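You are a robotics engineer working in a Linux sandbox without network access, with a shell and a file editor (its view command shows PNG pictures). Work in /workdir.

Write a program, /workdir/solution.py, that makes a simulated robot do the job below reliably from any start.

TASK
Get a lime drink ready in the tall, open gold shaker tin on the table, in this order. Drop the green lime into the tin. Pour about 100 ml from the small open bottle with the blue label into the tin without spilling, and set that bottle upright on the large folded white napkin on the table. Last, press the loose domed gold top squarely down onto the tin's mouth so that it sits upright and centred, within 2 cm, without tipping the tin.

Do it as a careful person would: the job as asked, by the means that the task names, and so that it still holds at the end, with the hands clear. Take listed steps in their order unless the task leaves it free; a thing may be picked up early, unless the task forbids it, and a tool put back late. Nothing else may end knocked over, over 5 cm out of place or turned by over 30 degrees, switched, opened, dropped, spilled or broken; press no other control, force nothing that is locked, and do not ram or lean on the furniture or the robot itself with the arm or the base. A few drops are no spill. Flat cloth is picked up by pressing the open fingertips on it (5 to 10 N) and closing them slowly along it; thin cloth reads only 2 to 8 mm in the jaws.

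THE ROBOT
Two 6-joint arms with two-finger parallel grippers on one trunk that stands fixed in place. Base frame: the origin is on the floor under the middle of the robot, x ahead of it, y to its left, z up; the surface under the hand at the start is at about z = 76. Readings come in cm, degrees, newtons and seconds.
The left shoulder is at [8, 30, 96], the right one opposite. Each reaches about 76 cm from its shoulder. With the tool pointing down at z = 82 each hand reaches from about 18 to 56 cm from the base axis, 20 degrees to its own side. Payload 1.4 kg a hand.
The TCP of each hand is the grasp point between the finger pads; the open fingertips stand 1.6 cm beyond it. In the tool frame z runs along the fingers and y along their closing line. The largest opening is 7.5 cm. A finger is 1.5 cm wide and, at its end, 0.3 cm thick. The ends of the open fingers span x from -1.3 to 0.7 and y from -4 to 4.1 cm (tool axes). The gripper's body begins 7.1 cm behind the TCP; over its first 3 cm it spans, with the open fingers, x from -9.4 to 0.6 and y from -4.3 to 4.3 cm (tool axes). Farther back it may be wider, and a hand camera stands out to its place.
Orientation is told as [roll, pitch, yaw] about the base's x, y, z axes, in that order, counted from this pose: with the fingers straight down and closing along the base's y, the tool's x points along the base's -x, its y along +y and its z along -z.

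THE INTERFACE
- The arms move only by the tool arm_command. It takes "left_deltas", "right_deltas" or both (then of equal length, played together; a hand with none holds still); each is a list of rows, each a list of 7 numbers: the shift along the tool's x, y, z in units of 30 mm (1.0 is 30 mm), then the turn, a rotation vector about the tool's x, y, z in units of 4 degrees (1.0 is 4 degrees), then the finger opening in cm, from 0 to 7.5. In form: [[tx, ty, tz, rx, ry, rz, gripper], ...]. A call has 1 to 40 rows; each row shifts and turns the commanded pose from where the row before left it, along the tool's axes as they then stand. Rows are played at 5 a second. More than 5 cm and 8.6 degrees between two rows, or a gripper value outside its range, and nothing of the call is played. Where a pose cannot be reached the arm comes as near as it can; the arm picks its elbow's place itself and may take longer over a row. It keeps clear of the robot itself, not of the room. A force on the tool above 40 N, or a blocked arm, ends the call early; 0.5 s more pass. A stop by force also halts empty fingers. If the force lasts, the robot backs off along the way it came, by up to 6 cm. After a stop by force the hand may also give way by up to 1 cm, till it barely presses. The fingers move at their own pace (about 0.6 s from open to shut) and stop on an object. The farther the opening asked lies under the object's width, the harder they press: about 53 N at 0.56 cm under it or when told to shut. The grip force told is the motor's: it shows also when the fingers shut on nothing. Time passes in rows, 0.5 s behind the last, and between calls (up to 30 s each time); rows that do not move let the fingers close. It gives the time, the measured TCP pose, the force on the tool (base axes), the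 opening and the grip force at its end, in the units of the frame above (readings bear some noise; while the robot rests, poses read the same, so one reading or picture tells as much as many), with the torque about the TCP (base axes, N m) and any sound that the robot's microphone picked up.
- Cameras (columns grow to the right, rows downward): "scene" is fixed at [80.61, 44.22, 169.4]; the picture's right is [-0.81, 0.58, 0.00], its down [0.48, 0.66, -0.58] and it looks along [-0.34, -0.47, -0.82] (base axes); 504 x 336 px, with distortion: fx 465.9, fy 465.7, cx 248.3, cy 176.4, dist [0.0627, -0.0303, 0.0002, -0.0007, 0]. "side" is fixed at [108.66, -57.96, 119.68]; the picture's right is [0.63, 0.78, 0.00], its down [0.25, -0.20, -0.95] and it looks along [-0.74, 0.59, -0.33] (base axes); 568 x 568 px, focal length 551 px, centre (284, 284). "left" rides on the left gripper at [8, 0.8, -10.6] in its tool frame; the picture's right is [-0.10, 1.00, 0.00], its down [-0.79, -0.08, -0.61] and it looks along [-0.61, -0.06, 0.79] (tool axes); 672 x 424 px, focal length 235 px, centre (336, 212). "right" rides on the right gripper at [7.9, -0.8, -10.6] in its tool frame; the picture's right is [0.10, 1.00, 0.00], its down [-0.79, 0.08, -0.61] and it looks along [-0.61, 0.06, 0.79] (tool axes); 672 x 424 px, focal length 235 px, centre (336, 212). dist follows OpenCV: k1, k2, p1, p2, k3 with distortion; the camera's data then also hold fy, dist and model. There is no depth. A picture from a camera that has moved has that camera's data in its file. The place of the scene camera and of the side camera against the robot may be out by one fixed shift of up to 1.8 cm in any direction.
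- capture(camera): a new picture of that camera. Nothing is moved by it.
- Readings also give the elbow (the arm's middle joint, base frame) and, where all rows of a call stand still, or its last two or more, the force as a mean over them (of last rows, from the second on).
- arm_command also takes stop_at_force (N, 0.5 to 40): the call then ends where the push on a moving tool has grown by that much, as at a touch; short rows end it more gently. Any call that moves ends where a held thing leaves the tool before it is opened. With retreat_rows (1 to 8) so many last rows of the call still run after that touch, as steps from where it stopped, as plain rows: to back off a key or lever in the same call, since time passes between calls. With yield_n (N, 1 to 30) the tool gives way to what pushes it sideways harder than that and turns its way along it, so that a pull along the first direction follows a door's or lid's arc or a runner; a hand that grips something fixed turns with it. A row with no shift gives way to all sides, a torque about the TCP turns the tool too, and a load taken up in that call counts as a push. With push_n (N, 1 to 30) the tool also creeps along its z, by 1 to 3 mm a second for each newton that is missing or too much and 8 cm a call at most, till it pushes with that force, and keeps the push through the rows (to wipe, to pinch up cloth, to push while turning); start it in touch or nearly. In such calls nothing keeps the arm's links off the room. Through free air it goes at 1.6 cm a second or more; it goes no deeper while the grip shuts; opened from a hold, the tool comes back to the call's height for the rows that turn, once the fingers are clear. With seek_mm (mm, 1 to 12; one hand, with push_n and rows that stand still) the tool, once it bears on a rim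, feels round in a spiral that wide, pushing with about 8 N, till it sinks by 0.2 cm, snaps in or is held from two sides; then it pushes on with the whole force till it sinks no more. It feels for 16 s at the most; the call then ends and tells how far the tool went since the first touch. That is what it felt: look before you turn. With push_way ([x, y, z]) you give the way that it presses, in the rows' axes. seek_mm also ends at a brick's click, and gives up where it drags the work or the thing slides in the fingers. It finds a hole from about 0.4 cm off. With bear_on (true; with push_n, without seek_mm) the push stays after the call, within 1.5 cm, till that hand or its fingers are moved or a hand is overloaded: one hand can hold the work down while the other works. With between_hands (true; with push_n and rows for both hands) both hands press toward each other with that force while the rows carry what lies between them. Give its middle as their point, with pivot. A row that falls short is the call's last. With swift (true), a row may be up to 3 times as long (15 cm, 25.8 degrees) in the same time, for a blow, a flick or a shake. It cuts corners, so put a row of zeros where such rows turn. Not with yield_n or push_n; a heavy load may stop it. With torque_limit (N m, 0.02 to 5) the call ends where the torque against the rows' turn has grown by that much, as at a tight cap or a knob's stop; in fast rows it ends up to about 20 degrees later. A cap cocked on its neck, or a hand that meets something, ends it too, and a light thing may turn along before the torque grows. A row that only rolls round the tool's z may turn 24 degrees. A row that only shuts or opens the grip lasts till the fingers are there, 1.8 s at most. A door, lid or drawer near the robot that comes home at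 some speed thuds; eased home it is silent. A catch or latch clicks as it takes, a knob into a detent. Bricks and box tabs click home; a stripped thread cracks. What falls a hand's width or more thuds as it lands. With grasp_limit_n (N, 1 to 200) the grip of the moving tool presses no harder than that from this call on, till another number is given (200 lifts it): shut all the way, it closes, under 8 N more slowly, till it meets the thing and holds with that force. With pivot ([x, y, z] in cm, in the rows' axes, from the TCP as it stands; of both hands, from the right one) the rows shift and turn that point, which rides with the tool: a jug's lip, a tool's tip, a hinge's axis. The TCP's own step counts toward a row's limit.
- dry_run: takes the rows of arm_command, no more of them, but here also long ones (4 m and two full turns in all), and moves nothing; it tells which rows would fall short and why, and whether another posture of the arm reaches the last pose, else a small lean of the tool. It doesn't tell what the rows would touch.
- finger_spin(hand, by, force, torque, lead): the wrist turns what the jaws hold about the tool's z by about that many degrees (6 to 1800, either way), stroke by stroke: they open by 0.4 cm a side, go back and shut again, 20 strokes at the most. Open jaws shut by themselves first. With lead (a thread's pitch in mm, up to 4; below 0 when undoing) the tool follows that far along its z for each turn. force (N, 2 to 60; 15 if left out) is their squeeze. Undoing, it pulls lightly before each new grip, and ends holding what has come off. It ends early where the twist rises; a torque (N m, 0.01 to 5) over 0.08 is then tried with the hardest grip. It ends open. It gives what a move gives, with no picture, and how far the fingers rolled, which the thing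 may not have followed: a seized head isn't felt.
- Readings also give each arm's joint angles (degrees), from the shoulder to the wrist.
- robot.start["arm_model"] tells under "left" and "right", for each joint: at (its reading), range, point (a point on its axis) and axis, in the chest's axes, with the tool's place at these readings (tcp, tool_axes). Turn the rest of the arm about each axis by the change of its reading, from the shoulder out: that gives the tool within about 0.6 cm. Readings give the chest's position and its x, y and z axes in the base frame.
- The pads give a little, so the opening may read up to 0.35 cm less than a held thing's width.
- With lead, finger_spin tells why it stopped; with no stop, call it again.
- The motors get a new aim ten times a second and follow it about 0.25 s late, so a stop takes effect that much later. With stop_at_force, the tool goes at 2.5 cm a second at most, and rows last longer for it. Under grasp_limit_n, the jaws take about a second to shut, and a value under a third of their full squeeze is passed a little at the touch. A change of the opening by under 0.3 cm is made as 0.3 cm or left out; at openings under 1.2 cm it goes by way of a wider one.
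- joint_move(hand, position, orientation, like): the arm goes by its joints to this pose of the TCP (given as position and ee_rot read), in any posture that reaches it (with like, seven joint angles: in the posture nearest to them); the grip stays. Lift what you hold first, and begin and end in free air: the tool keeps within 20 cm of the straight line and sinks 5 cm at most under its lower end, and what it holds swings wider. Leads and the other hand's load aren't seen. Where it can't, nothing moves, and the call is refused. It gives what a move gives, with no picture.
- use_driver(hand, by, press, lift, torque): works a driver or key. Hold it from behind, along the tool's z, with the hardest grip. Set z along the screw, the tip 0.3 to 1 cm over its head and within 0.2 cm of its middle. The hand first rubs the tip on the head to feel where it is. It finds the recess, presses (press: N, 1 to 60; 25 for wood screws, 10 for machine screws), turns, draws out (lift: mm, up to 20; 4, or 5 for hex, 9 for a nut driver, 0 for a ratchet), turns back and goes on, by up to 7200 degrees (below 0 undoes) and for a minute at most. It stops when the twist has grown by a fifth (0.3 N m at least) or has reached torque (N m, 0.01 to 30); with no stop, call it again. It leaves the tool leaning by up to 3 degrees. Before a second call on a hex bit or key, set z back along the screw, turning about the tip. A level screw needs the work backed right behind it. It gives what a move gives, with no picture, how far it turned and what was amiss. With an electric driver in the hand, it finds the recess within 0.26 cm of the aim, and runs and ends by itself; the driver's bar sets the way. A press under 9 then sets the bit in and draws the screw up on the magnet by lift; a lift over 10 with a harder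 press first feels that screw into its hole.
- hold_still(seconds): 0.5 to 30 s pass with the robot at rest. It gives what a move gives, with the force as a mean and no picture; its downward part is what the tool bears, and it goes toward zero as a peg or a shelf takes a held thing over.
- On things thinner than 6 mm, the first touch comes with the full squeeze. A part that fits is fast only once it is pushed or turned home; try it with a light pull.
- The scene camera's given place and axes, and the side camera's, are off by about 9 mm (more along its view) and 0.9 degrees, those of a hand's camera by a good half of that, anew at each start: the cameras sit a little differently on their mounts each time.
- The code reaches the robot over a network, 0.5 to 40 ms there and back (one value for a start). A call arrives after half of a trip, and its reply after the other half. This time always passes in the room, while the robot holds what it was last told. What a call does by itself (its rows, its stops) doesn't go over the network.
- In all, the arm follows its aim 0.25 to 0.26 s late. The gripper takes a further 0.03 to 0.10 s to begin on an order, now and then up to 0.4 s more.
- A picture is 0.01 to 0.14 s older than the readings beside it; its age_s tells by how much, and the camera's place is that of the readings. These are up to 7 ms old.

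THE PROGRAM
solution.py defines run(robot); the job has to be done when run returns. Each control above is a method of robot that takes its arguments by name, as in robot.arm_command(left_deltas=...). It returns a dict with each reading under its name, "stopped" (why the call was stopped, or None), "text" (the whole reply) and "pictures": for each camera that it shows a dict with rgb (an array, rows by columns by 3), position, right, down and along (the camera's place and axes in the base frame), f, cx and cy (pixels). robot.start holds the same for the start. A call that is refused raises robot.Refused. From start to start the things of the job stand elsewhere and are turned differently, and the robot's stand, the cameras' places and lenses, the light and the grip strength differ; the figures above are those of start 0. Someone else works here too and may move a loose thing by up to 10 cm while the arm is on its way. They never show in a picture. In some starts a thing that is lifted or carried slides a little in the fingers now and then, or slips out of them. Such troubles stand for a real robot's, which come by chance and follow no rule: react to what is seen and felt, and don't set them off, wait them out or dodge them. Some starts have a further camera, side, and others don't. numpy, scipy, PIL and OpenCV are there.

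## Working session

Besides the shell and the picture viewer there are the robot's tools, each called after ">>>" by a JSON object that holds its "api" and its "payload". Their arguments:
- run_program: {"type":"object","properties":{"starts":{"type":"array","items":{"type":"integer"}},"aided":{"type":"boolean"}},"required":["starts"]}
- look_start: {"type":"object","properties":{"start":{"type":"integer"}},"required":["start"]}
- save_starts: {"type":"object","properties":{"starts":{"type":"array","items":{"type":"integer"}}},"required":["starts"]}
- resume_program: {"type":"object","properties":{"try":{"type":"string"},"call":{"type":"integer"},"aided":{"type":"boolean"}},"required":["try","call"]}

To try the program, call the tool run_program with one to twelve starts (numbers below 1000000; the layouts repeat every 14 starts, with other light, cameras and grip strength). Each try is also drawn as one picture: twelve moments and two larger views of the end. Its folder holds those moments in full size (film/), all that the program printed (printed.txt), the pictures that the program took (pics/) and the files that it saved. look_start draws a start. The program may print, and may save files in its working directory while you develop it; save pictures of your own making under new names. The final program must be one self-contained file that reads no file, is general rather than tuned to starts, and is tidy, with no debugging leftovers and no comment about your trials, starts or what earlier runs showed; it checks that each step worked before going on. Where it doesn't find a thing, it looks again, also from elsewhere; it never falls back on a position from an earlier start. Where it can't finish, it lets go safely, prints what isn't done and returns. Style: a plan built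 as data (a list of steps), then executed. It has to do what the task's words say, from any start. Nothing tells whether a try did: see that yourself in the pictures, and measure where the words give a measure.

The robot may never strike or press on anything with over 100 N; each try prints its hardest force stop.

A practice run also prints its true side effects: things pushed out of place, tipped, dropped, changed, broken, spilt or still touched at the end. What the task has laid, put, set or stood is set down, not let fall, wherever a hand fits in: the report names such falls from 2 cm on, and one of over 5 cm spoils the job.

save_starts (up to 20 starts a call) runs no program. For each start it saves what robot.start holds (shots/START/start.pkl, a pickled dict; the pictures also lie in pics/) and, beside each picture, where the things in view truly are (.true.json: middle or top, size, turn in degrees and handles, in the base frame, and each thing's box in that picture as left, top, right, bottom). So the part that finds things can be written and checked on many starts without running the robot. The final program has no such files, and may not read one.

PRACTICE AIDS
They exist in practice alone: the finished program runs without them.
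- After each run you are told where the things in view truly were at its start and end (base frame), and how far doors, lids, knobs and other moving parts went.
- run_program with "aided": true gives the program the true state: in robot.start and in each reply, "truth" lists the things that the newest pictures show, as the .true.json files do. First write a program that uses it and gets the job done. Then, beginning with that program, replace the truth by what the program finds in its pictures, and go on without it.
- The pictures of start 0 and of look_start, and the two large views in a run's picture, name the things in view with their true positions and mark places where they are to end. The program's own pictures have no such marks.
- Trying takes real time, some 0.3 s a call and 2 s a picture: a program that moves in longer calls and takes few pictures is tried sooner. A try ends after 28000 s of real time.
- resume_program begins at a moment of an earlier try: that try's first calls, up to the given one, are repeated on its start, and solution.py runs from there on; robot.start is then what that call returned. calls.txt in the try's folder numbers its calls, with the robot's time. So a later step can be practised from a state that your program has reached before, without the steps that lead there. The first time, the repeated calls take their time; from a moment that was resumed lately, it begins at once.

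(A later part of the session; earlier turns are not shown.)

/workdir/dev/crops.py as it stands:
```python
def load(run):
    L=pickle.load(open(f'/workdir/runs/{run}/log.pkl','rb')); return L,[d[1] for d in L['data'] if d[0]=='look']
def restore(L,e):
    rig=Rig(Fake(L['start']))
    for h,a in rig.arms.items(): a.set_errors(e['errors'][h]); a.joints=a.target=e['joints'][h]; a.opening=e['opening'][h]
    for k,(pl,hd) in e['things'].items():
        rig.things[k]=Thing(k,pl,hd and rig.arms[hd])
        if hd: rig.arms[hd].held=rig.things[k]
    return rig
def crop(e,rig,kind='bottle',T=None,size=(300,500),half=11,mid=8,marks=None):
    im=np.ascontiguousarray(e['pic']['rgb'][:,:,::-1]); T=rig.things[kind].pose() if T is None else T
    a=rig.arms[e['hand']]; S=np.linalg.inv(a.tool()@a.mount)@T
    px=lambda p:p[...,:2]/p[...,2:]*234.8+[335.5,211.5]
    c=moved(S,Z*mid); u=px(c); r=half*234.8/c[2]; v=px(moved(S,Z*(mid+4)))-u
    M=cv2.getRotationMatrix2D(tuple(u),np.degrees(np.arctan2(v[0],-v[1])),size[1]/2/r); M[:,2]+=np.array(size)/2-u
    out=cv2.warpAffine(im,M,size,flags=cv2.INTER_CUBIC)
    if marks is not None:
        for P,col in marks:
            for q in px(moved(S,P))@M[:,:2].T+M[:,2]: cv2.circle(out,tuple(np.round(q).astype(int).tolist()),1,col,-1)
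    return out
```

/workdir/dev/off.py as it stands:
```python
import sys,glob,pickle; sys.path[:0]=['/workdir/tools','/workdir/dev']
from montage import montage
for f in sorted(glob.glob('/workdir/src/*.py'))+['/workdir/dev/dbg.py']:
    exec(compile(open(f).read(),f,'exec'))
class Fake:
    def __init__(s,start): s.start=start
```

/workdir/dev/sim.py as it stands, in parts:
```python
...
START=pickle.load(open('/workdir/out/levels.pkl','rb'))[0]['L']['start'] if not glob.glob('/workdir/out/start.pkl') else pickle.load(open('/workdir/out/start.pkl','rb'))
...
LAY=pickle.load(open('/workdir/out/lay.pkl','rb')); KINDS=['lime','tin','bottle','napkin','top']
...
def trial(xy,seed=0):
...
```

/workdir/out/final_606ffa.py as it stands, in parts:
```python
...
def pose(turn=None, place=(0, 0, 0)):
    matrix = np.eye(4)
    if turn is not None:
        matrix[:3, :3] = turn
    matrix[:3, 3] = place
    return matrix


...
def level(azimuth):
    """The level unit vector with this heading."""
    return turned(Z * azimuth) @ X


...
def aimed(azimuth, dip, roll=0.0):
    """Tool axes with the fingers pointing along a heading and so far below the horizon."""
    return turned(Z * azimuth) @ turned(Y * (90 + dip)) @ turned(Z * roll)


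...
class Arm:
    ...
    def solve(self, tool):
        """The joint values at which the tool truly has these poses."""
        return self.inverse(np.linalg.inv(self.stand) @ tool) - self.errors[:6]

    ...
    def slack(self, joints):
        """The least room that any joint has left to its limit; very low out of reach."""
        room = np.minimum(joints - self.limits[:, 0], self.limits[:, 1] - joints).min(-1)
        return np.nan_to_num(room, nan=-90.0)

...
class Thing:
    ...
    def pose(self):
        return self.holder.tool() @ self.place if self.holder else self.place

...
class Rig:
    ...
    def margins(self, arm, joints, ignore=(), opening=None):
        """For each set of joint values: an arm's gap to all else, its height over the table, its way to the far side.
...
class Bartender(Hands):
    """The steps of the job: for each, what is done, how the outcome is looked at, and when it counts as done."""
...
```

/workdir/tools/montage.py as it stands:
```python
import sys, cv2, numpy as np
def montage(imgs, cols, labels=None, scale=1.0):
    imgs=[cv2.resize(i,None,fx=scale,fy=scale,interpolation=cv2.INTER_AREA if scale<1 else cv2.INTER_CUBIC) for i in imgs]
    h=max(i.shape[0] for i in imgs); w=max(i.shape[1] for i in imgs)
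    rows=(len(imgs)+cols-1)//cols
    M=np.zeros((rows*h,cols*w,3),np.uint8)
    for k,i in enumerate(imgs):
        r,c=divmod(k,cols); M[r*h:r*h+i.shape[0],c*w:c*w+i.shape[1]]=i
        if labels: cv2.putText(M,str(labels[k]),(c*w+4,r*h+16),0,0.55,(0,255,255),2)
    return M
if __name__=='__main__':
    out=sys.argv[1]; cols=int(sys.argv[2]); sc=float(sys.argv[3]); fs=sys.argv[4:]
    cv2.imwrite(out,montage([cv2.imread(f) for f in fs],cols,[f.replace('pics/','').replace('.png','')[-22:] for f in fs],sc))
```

View /workdir/runs/047_start5005/film.png

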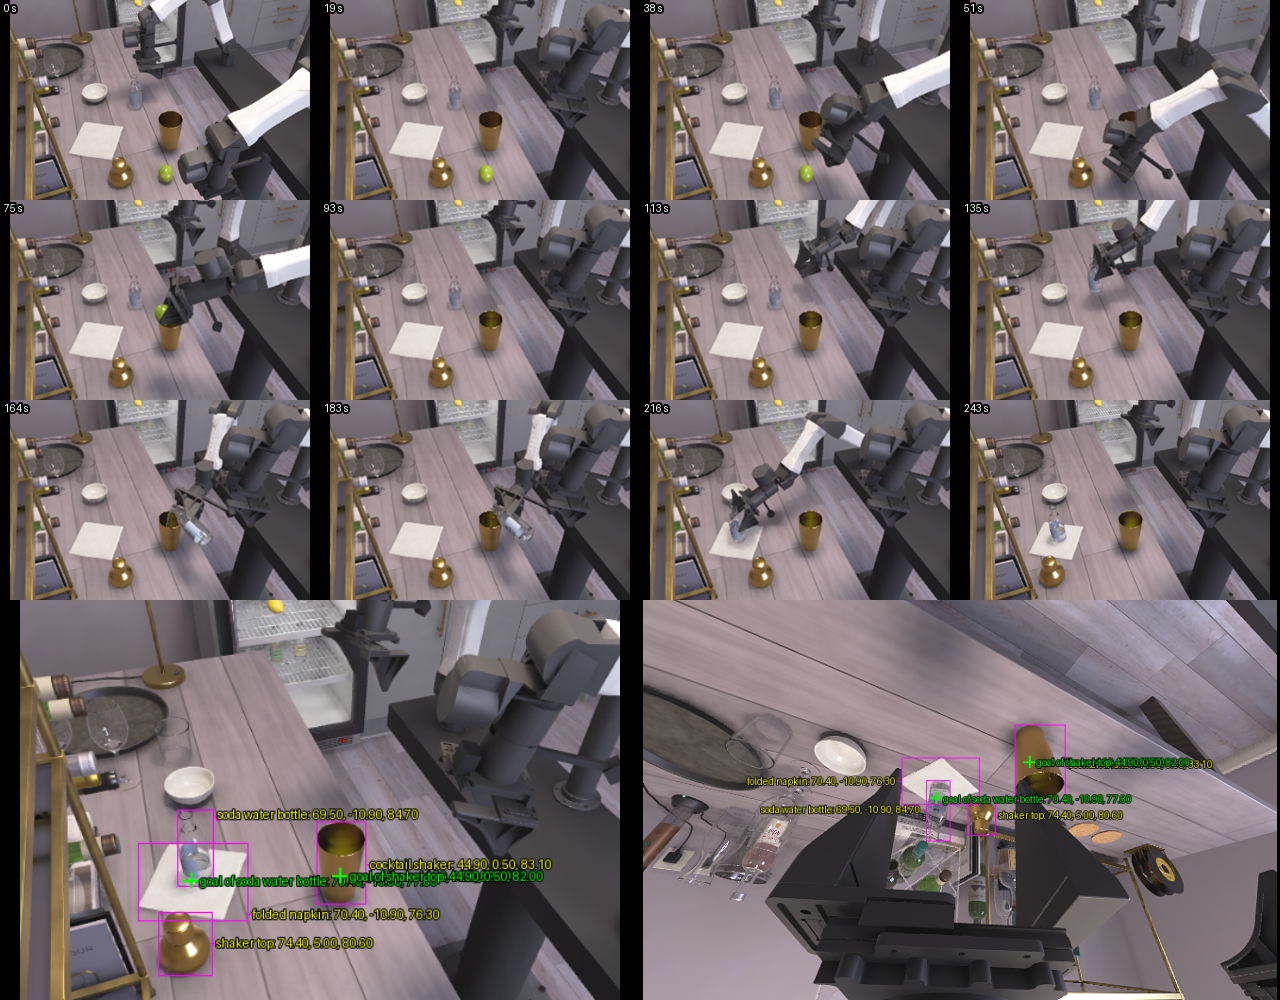

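View /workdir/runs/047_start5013/film.png

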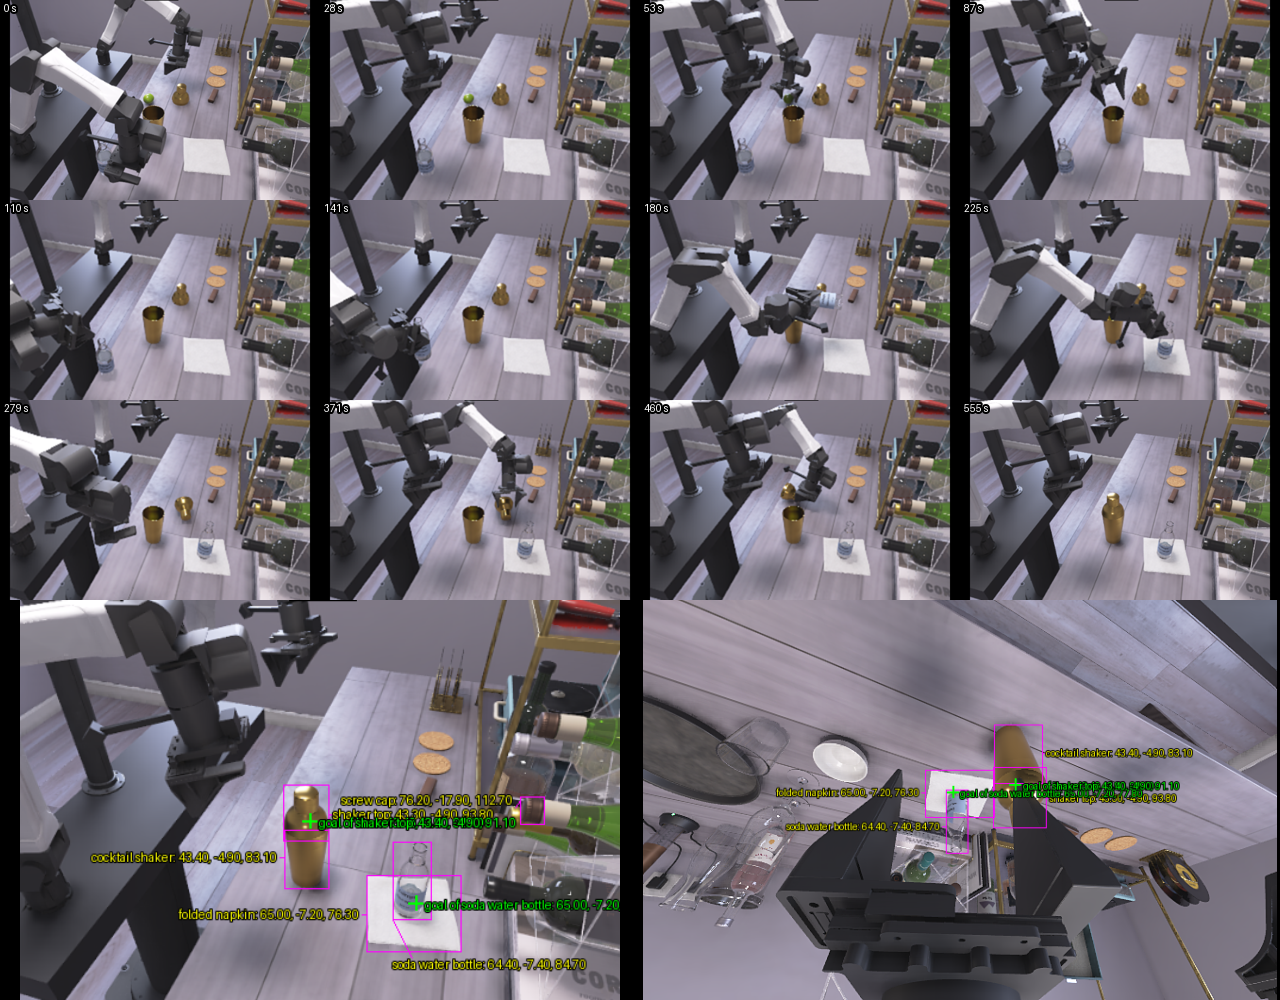

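```bash
cd /workdir && cat dev/sim.py; cat tools/build.py
```

```text
"""Kinematic stand-in for the robot, to try the planning on many layouts."""
exec(open('/workdir/dev/off.py').read()); exec(open('/workdir/dev/crops.py').read())
import io,contextlib,traceback
START=pickle.load(open('/workdir/out/levels.pkl','rb'))[0]['L']['start'] if not glob.glob('/workdir/out/start.pkl') else pickle.load(open('/workdir/out/start.pkl','rb'))
pickle.dump(START,open('/workdir/out/start.pkl','wb')) if not glob.glob('/workdir/out/start.pkl') else None
LAY=pickle.load(open('/workdir/out/lay.pkl','rb')); KINDS=['lime','tin','bottle','napkin','top']
class Quiet:
    log=[]
    def say(s,*a):
        if a[0] in('grasp','stance','TROUBLE'): s.log.append(' '.join(str(x) for x in a))
    def __getattr__(s,n): return lambda *a,**k:None
DEBUG=Quiet(); STAT={}
def send(self,arm,rows,**o):
    arm.joints=arm.target; self.time=getattr(self,'time',0)+0.2*len(rows)+0.5
    if 'grasp_limit_n' in o:
        if arm.grip>0: arm.opening=arm.grip; self.thuds+=1
        else:
            k=min(GRASPS,key=lambda k:np.linalg.norm(moved(self.things[k].pose(),GRASPS[k].point)-arm.tool()[:3,3]) if k in self.things else 99); arm.opening=np.mean(GRASPS[k].widths)
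def rows(self,arm,path,pace):
    path=np.vstack([arm.target,path]); t=arm.chain(path)[0][:,:3,3]; arm.target=path[-1]
    return [0]*(int(1.5*np.linalg.norm(np.diff(t,axis=0),axis=1).sum()/pace)+2)
def look(self,arm,kinds):
    cam=arm.tool()@arm.mount; seen=[]; other=self.rig.other(arm); balls,r=arm_balls(other,other.joints,bare=True); STAT['looks']=STAT.get('looks',0)+1
    for k in kinds:
        if k not in self.things and k not in WORLD or k=='top' and k in self.things and self.things[k].lost and FALL: continue
        if k in self.things and self.things[k].holder: seen+=[k]*(k!='bottle'); continue
        T=self.things[k].place if k in self.things else WORLD[k]
        R=7 if k=='napkin' else 3
        P=T[:3,3]+np.array([(R,0,0),(-R,0,0),(0,R,0),(0,-R,0)]*2)+Z*np.repeat([.1,.9],4)[:,None]*SHAPES[k].height
        p=moved(np.linalg.inv(cam),P); ok=(p[:,2]>1)&(abs(p[:,0]/p[:,2])<1.4)&(abs(p[:,1]/p[:,2])<.88)
        S=np.linspace(cam[:3,3],P,25)[1:-2]; ok&=~((self.rig.gap(S,(k,'table'))<0)|(np.linalg.norm(S[:,:,None]-balls,axis=-1)<r).any(-1)).any(0)
        if ok.mean()>=(.5 if self.known_ok(k) else .75) and (k!='bottle' or np.linalg.norm(p.mean(0))<48):
            seen.append(k)
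            if k not in self.things: self.put(k,WORLD.pop(k))
            self.things[k].lost=False
    return None,seen
Scene.known_ok=lambda s,k:k in s.things and not s.things[k].lost
Rig.send,Rig.rows,Scene.look=send,rows,look; Rig.restate=lambda s,a:None; Rig.wait=lambda s,t:None
surface_evidence=lambda v,p:np.exp(-(HEIGHTS-8.2)**2); waterline_evidence=lambda v,p:HEIGHTS*0
FALL=len(sys.argv)>1 and sys.argv[1]=='2'
def trial(xy,seed=0):
    global WORLD
    rng=np.random.default_rng(seed); WORLD={k:pose(turned(Z*rng.uniform(0,360)*bool(SHAPES[k].twist)),[*p,76]) for k,p in zip(KINDS,xy)}
    DEBUG.log=[]; STAT.clear(); job=Bartender(Fake(START)); t0=time.process_time(); ok=True
    for a in job.arms: a.set_errors(rng.normal(size=18)*ARM_DOUBT*(seed>0))
    with contextlib.redirect_stdout(io.StringIO()):
        try:
            for step in PLAN:
                if FALL and step is PLAN[6]:
                    for _ in range(999):
                        p=job.spot('top')+level(rng.uniform(0,360))*rng.uniform(3,12)
                        if np.linalg.norm(p-job.spot('tin'))>10 and np.linalg.norm(p-job.spot('bottle'))>9 and 38<p[0]<70: break
                    az=rng.uniform(-180,180); WORLD['fallen top']=pose(turned(Z*az),p); job.things['top'].lost=True; DEBUG.log=['TROUBLE fell at %s %d'%(p.round(),az)]
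                if not carry_out(step,job): ok=False; job.give_up(); DEBUG.log.append('GAVE UP held=%s'%[a.held and a.held.kind for a in job.arms]); break
        except Exception: ok=False; DEBUG.log.append(traceback.format_exc())
    return ok,list(DEBUG.log),round(time.process_time()-t0,1),round(job.rig.time),STAT['looks']
def shaken(lay,seed):
    rng=np.random.default_rng(seed); xy=np.array(LAY[lay],float)
    for _ in range(999):
        k=rng.choice([0,1,2,4]); a=rng.uniform(0,360); n=xy[k]+level(a)[:2]*rng.uniform(4,10); R=np.array([2.9,4.2,2.7,9,4.3])
        if all(np.linalg.norm(n-xy[j])>R[k]+R[j]+2.5 for j in range(5) if j!=k) and 30<n[0]<68 and abs(n[1])<36: xy[k]=n; return xy,KINDS[k]
def one(a):
    lay,seed,mv=a; xy,k=shaken(lay,seed) if mv==1 else (LAY[lay],'')
    return (a,k,np.round(xy,0).tolist())+trial(xy,seed)
if __name__=='__main__':
    from multiprocessing import Pool
    mv=int(sys.argv[1]); seeds=eval(sys.argv[2]); lays=eval(sys.argv[3]) if len(sys.argv)>3 else range(14); verbose=len(sys.argv)>4; n=bad=0
    with Pool(2) as p:
        for a,k,xy,ok,log,cpu,t,looks in p.imap(one,[(l,s*14+l if s else 0,mv) for s in seeds for l in lays]):
            n+=1; bad+=not ok; tr=[x for x in log if not x.startswith(('grasp','stance'))]
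            if verbose: print(a,ok,cpu,t,looks,' | '.join(log))
            elif tr: print(a,k,xy,ok,cpu,t,' | '.join(dict.fromkeys(tr)))
    print(n,'tried',bad,'failed')
"""build.py [final] extra.py ... : concatenates src/*.py (+ extras) into solution.py"""
import sys,glob,re
args=sys.argv[1:]; final='final' in args; out='solution.py'
for a in args:
    if a.startswith('out='): out=a[4:]
upto=[a[5:] for a in args if a.startswith('upto=')]
files=[f for f in sorted(glob.glob('/workdir/src/*.py')) if not upto or f.split('/')[-1][0]<=upto[0]]+[a for a in args if a.endswith('.py') and not a.startswith('out=')]
text='\n\n\n'.join(open(f).read().strip('\n') for f in files)+'\n'
if final:
    text=re.sub(r'(?ms)^[ ]*#DBG<.*?#DBG>\n','',text)
    text=''.join(l for l in text.splitlines(True) if not l.rstrip().endswith('#DBG'))
    text=re.sub(r'\n{4,}','\n\n\n',text).rstrip('\n')+'\n'
open('/workdir/'+out,'w').write(text); print(out,len(text.splitlines()),'lines')
```

```bash
cd /workdir && cat dev/off.py | head -30; cat > dev/reach.py <<'E'
import sys; sys.argv=sys.argv[:1]
exec(open('/workdir/dev/sim.py').read().split("if __name__")[0])
job=Bartender(Fake(START)); arm=job.arms[0]
print(arm.foot,arm.upper,arm.fore,arm.crook,arm.limits.tolist())
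for z,name in ((7.6,'top'),(8.4,'bottle'),(2.5,'lime')):
  for dip in (60,50,42,32,25,22,20,17,14):
    best=0;g=None
    for r in np.arange(50,90,.25):
        T=pose(aimed(0,dip),arm.foot*[1,1,0]+[r,0,76+z]); q=arm.solve(T)
        if arm.slack(q)>2.5: best=r; g=job.rig.margins(arm,q[None],('arm',),7.5)[0]; qq=q
    print(name,dip,best,g.round(1),qq.round())
print([ (np.round(l).tolist()) for l in LAY])
for l in LAY:
    print([min(round(float(np.linalg.norm(np.array(p)-a.foot[:2])),1) for a in job.arms) for p in l])
E
OMP_NUM_THREADS=1 python3 dev/reach.py
```

```text
import sys,glob,pickle; sys.path[:0]=['/workdir/tools','/workdir/dev']
from montage import montage
for f in sorted(glob.glob('/workdir/src/*.py'))+['/workdir/dev/dbg.py']:
    exec(compile(open(f).read(),f,'exec'))
class Fake:
    def __init__(s,start): s.start=start
[ 6. 30. 96.] 26.399123091496808 25.23181325232097 13.740918934999598 [[-100.0, 100.0], [-88.0, 118.0], [23.7409189349996, 175.0], [-88.0, 88.0], [-88.0, 88.0], [-118.0, 118.0]]
top 60 60.25 [ 6.2  6.2 -1.2] [ 0. 71. 29. 51.  0.  0.]
top 50 64.5 [ 6.3  6.3 -3.7] [ 0. 73. 28. 39.  0.  0.]
top 42 67.5 [ 6.4  6.4 -5.3] [ 0. 74. 30. 28.  0.  0.]
top 32 71.0 [ 4.2  4.2 -7.7] [ 0. 78. 29. 15.  0.  0.]
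top 25 73.0 [ 2.5  2.5 -9.8] [ 0. 80. 29.  5.  0.  0.]
top 22 73.75 [  1.7   1.7 -10.5] [ 0. 82. 29.  1.  0.  0.]
top 20 74.25 [  1.2   1.2 -11. ] [ 0. 83. 28. -1.  0.  0.]
top 17 74.75 [  0.5   0.5 -11.5] [ 0. 83. 30. -6.  0.  0.]
top 14 75.25 [ -0.2  -0.2 -12. ] [  0.  84.  30. -11.   0.   0.]
bottle 60 60.0 [ 7.   7.  -0.9] [ 0. 69. 30. 51.  0.  0.]
bottle 50 64.25 [ 7.1  7.1 -3.5] [ 0. 71. 30. 39.  0.  0.]
bottle 42 67.5 [ 7.2  7.2 -5.3] [ 0. 74. 28. 29.  0.  0.]
bottle 32 71.0 [ 5.   5.  -7.7] [ 0. 77. 28. 16.  0.  0.]
bottle 25 73.0 [ 3.3  3.3 -9.8] [ 0. 80. 29.  6.  0.  0.]
bottle 22 73.75 [  2.5   2.5 -10.5] [ 0. 81. 29.  2.  0.  0.]
bottle 20 74.25 [  2.   2. -11.] [ 0. 82. 28. -0.  0.  0.]
bottle 17 74.75 [  1.3   1.3 -11.5] [ 0. 82. 30. -6.  0.  0.]
bottle 14 75.5 [  0.6   0.6 -12.2] [ 0. 85. 27. -8.  0.  0.]
lime 60 61.0 [ 1.1  1.1 -1.9] [ 0. 76. 30. 44.  0.  0.]
lime 50 65.0 [ 1.2  1.2 -4.2] [ 0. 78. 30. 32.  0.  0.]
lime 42 68.0 [ 1.3  1.3 -5.8] [ 0. 80. 29. 22.  0.  0.]
lime 32 71.25 [-0.9 -0.9 -8. ] [ 0. 84. 28. 10.  0.  0.]
lime 25 73.0 [-2.6 -2.6 -9.8] [ 0. 87. 28.  0.  0.  0.]
lime 22 73.5 [ -3.4  -3.4 -10.3] [ 0. 87. 30. -5.  0.  0.]
lime 20 74.0 [ -3.9  -3.9 -10.8] [ 0. 89. 28. -7.  0.  0.]
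lime 17 74.5 [ -4.6  -4.6 -11.3] [  0.  90.  28. -11.   0.   0.]
lime 14 75.0 [ -5.3  -5.3 -11.7] [  0.  92.  26. -14.   0.   0.]
[0, 1, 2, 3, 4, 5, 6, 7, 8, 9, 10, 11, 12, 13]Traceback (most recent call last):
  File "/workdir/dev/reach.py", line 14, in <module>
    print([min(round(float(np.linalg.norm(np.array(p)-a.foot[:2])),1) for a in job.arms) for p in l])
                                                                                                  ^
TypeError: 'int' object is not iterable
```

```bash
cd /workdir && cat > dev/far.py <<'E'
import sys; ARGS=sys.argv[1:]; sys.argv=sys.argv[:1]
exec(open('/workdir/dev/sim.py').read().split("if __name__")[0])
OFF=[5,0,0,0,10,10,10,5,5,10,5,5,10,10]; R=np.array([2.9,4.2,2.7,8.2,4.3])
def cases(kinds,angles,dist=10):
    for lay in range(14):
        for k in kinds:
            for a in angles:
                xy=np.array(LAY[lay],float); n=xy[k]+level(a)[:2]*dist
                if all(np.linalg.norm(n-xy[j])>R[k]+R[j]+2 for j in range(5) if j!=k) and 28+OFF[lay]<n[0]-R[k] and n[0]+R[k]<77+OFF[lay]:
                    xy[k]=n; yield lay,k,a,xy
def one(c):
    lay,k,a,xy=c
    return (lay,KINDS[k],a,xy[k].round().tolist(),round(min(np.linalg.norm(xy[k]-[6,s*30]) for s in(-1,1)),1))+trial(xy,lay*100+a%97+1)
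if __name__=='__main__':
    from multiprocessing import Pool
    cs=[c for c in cases(eval(ARGS[0]),eval(ARGS[1])) if eval(ARGS[2] if len(ARGS)>2 else 'True',{'d':min(np.linalg.norm(c[3][c[1]]-[6,s*30]) for s in(-1,1)),'lay':c[0]})]; print(len(cs),'cases',flush=True); bad=0
    with Pool(2) as p:
        for r in p.imap(one,cs):
            tr=[x for x in r[6] if not x.startswith(('grasp','stance'))]; bad+=not r[5]
            if tr: print(r[:6],len(tr),' | '.join(dict.fromkeys(tr))[:330],flush=True)
    print(len(cs),'tried',bad,'failed')
E
OMP_NUM_THREADS=1 timeout 570 python3 dev/far.py "[0,1,2,3,4]" "range(-60,61,30)" "d>63"
```

```text
50 cases
(0, 'tin', -30, [71.0, -0.0], np.float64(71.5), False) 1 Traceback (most recent call last):
  File "/workdir/src/h_job.py", line 356, in carry_out
    step.act(job)
    ~~~~~~~~^^^^^
  File "/workdir/src/h_job.py", line 69, in drop_lime
    self.need_reach(arm, ease, "tin")
    ~~~~~~~~~~~~~~~^^^^^^^^^^^^^^^^^^
  File "/workdir/src/g_skills.py", line 337, in need_reach
    raise Troub
(0, 'tin', 0, [72.0, 4.0], np.float64(71.2), False) 1 Traceback (most recent call last):
  File "/workdir/src/h_job.py", line 356, in carry_out
    step.act(job)
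    ~~~~~~~~^^^^^
  File "/workdir/src/h_job.py", line 69, in drop_lime
    self.need_reach(arm, ease, "tin")
    ~~~~~~~~~~~~~~~^^^^^^^^^^^^^^^^^^
  File "/workdir/src/g_skills.py", line 337, in need_reach
    raise Troub
(0, 'tin', 30, [71.0, 10.0], np.float64(68.3), False) 1 Traceback (most recent call last):
  File "/workdir/src/h_job.py", line 361, in carry_out
    raise Trouble("it did not work out")
Trouble: it did not work out

During handling of the above exception, another exception occurred:

Traceback (most recent call last):
  File "<string>", line 54, in trial
  File "/workdir/src/h_job.p
(0, 'tin', 60, [68.0, 13.0], np.float64(63.8), False) 1 Traceback (most recent call last):
  File "/workdir/src/h_job.py", line 361, in carry_out
    raise Trouble("it did not work out")
Trouble: it did not work out

During handling of the above exception, another exception occurred:

Traceback (most recent call last):
  File "<string>", line 54, in trial
  File "/workdir/src/h_job.p
(5, 'tin', 30, [68.0, 9.0], np.float64(65.4), False) 1 Traceback (most recent call last):
  File "/workdir/src/h_job.py", line 361, in carry_out
    raise Trouble("it did not work out")
Trouble: it did not work out

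During handling of the above exception, another exception occurred:

Traceback (most recent call last):
  File "<string>", line 54, in trial
  File "/workdir/src/h_job.p
(7, 'top', -30, [74.0, 4.0], np.float64(72.9), False) 1 Traceback (most recent call last):
  File "/workdir/src/h_job.py", line 356, in carry_out
    step.act(job)
    ~~~~~~~~^^^^^
  File "/workdir/src/h_job.py", line 294, in press_top
    arm = self.reach_for("top", lambda arm, place: 0) if self.top_seated() else self.hook_top()
                                                     
(7, 'top', 0, [75.0, 9.0], np.float64(72.5), False) 1 Traceback (most recent call last):
  File "/workdir/src/h_job.py", line 356, in carry_out
    step.act(job)
    ~~~~~~~~^^^^^
  File "/workdir/src/h_job.py", line 294, in press_top
    arm = self.reach_for("top", lambda arm, place: 0) if self.top_seated() else self.hook_top()
                                                     
(12, 'tin', -30, [73.0, -5.0], np.float64(71.0), False) 1 Traceback (most recent call last):
  File "/workdir/src/h_job.py", line 356, in carry_out
    step.act(job)
    ~~~~~~~~^^^^^
  File "/workdir/src/h_job.py", line 69, in drop_lime
    self.need_reach(arm, ease, "tin")
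    ~~~~~~~~~~~~~~~^^^^^^^^^^^^^^^^^^
  File "/workdir/src/g_skills.py", line 337, in need_reach
    raise Troub
(12, 'tin', 0, [74.0, -0.0], np.float64(74.1), False) 1 Traceback (most recent call last):
  File "/workdir/src/h_job.py", line 356, in carry_out
    step.act(job)
    ~~~~~~~~^^^^^
  File "/workdir/src/h_job.py", line 69, in drop_lime
    self.need_reach(arm, ease, "tin")
    ~~~~~~~~~~~~~~~^^^^^^^^^^^^^^^^^^
  File "/workdir/src/g_skills.py", line 337, in need_reach
    raise Troub
(12, 'tin', 30, [73.0, 5.0], np.float64(71.2), False) 1 Traceback (most recent call last):
  File "/workdir/src/h_job.py", line 356, in carry_out
    step.act(job)
    ~~~~~~~~^^^^^
  File "/workdir/src/h_job.py", line 69, in drop_lime
    self.need_reach(arm, ease, "tin")
    ~~~~~~~~~~~~~~~^^^^^^^^^^^^^^^^^^
  File "/workdir/src/g_skills.py", line 337, in need_reach
    raise Troub
50 tried 10 failed
```

```bash
cd /workdir && sed -i 's/^class Fake:/class Fake:\n    class Refused(Exception): pass/' dev/off.py && sed -i "s/round(min(np.linalg.norm(xy\[k\]-\[6,s\*30\]) for s in(-1,1)),1))/float(round(min(np.linalg.norm(xy[k]-[6,s*30]) for s in(-1,1)),1)))/" dev/far.py && OMP_NUM_THREADS=1 timeout 570 python3 dev/far.py "[0,1,2,3,4]" "range(-60,61,30)" "d>63"
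```

```text
50 cases
(0, 'tin', -30, [71.0, -0.0], 71.5, False) 7 TROUBLE drop the lime into the tin the tin is out of the left arm's reach | GAVE UP held=[None, None]
(0, 'tin', 0, [72.0, 4.0], 71.2, False) 7 TROUBLE drop the lime into the tin the tin is out of the left arm's reach | GAVE UP held=[None, None]
(0, 'tin', 30, [71.0, 10.0], 68.3, False) 7 TROUBLE press the top onto the tin it did not work out | GAVE UP held=[None, None]
(0, 'tin', 60, [68.0, 13.0], 63.8, False) 7 TROUBLE press the top onto the tin it did not work out | GAVE UP held=[None, None]
(5, 'tin', 30, [68.0, 9.0], 65.4, False) 7 TROUBLE press the top onto the tin it did not work out | GAVE UP held=[None, None]
(7, 'top', -30, [74.0, 4.0], 72.9, False) 7 TROUBLE press the top onto the tin the top cannot be gripped where it stands | GAVE UP held=[None, None]
(7, 'top', 0, [75.0, 9.0], 72.5, False) 7 TROUBLE press the top onto the tin the top cannot be gripped where it stands | GAVE UP held=[None, None]
(12, 'tin', -30, [73.0, -5.0], 71.0, False) 7 TROUBLE drop the lime into the tin the tin is out of the left arm's reach | GAVE UP held=[None, None]
(12, 'tin', 0, [74.0, -0.0], 74.1, False) 7 TROUBLE drop the lime into the tin the tin is out of the left arm's reach | GAVE UP held=[None, None]
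(12, 'tin', 30, [73.0, 5.0], 71.2, False) 7 TROUBLE drop the lime into the tin the tin is out of the left arm's reach | GAVE UP held=[None, None]
50 tried 10 failed
```

```bash
cd /workdir && md5sum solution.py out/final_606ffa.py && wc -l src/* && ls tools dev && diff -r src src_bak4 && echo same
```

```text
606ffa7ead4caaeca186ae9935ca964e  solution.py
606ffa7ead4caaeca186ae9935ca964e  out/final_606ffa.py
  113 src/a_head.py
  154 src/b_arm.py
   83 src/c_things.py
  261 src/d_vision.py
  172 src/e_scene.py
   55 src/e_soda.py
  227 src/f_motion.py
  381 src/g_skills.py
  379 src/h_job.py
 1825 total
dev:
crops.py
dbg.py
exp1.py
exp10.py
exp11.py
exp12.py
exp13.py
exp14.py
exp15.py
exp2.py
exp3.py
exp4.py
exp5.py
exp6.py
exp7.py
exp8.py
exp9.py
far.py
lib0.py
off.py
plot.py
reach.py
replay.py
resume.py
sim.py
t1.py
t10.py
t11.py
t12.py
t13.py
t14.py
t15.py
t16.py
t17.py
t18.py
t19.py
t2.py
t20.py
t21.py
t22.py
t23.py
t24.py
t25.py
t26.py
t27.py
t28.py
t29.py
t3.py
t30.py
t31.py
t32.py
t33.py
t34.py
t35.py
t36.py
t37.py
t38.py
t39.py
t4.py
t40.py
t41.py
t42.py
t5.py
t6.py
t7.py
t8.py
t9.py
vis0.py

tools:
build.py
common.py
ed.py
ends.py
g.sh
montage.py
v.py
same
```

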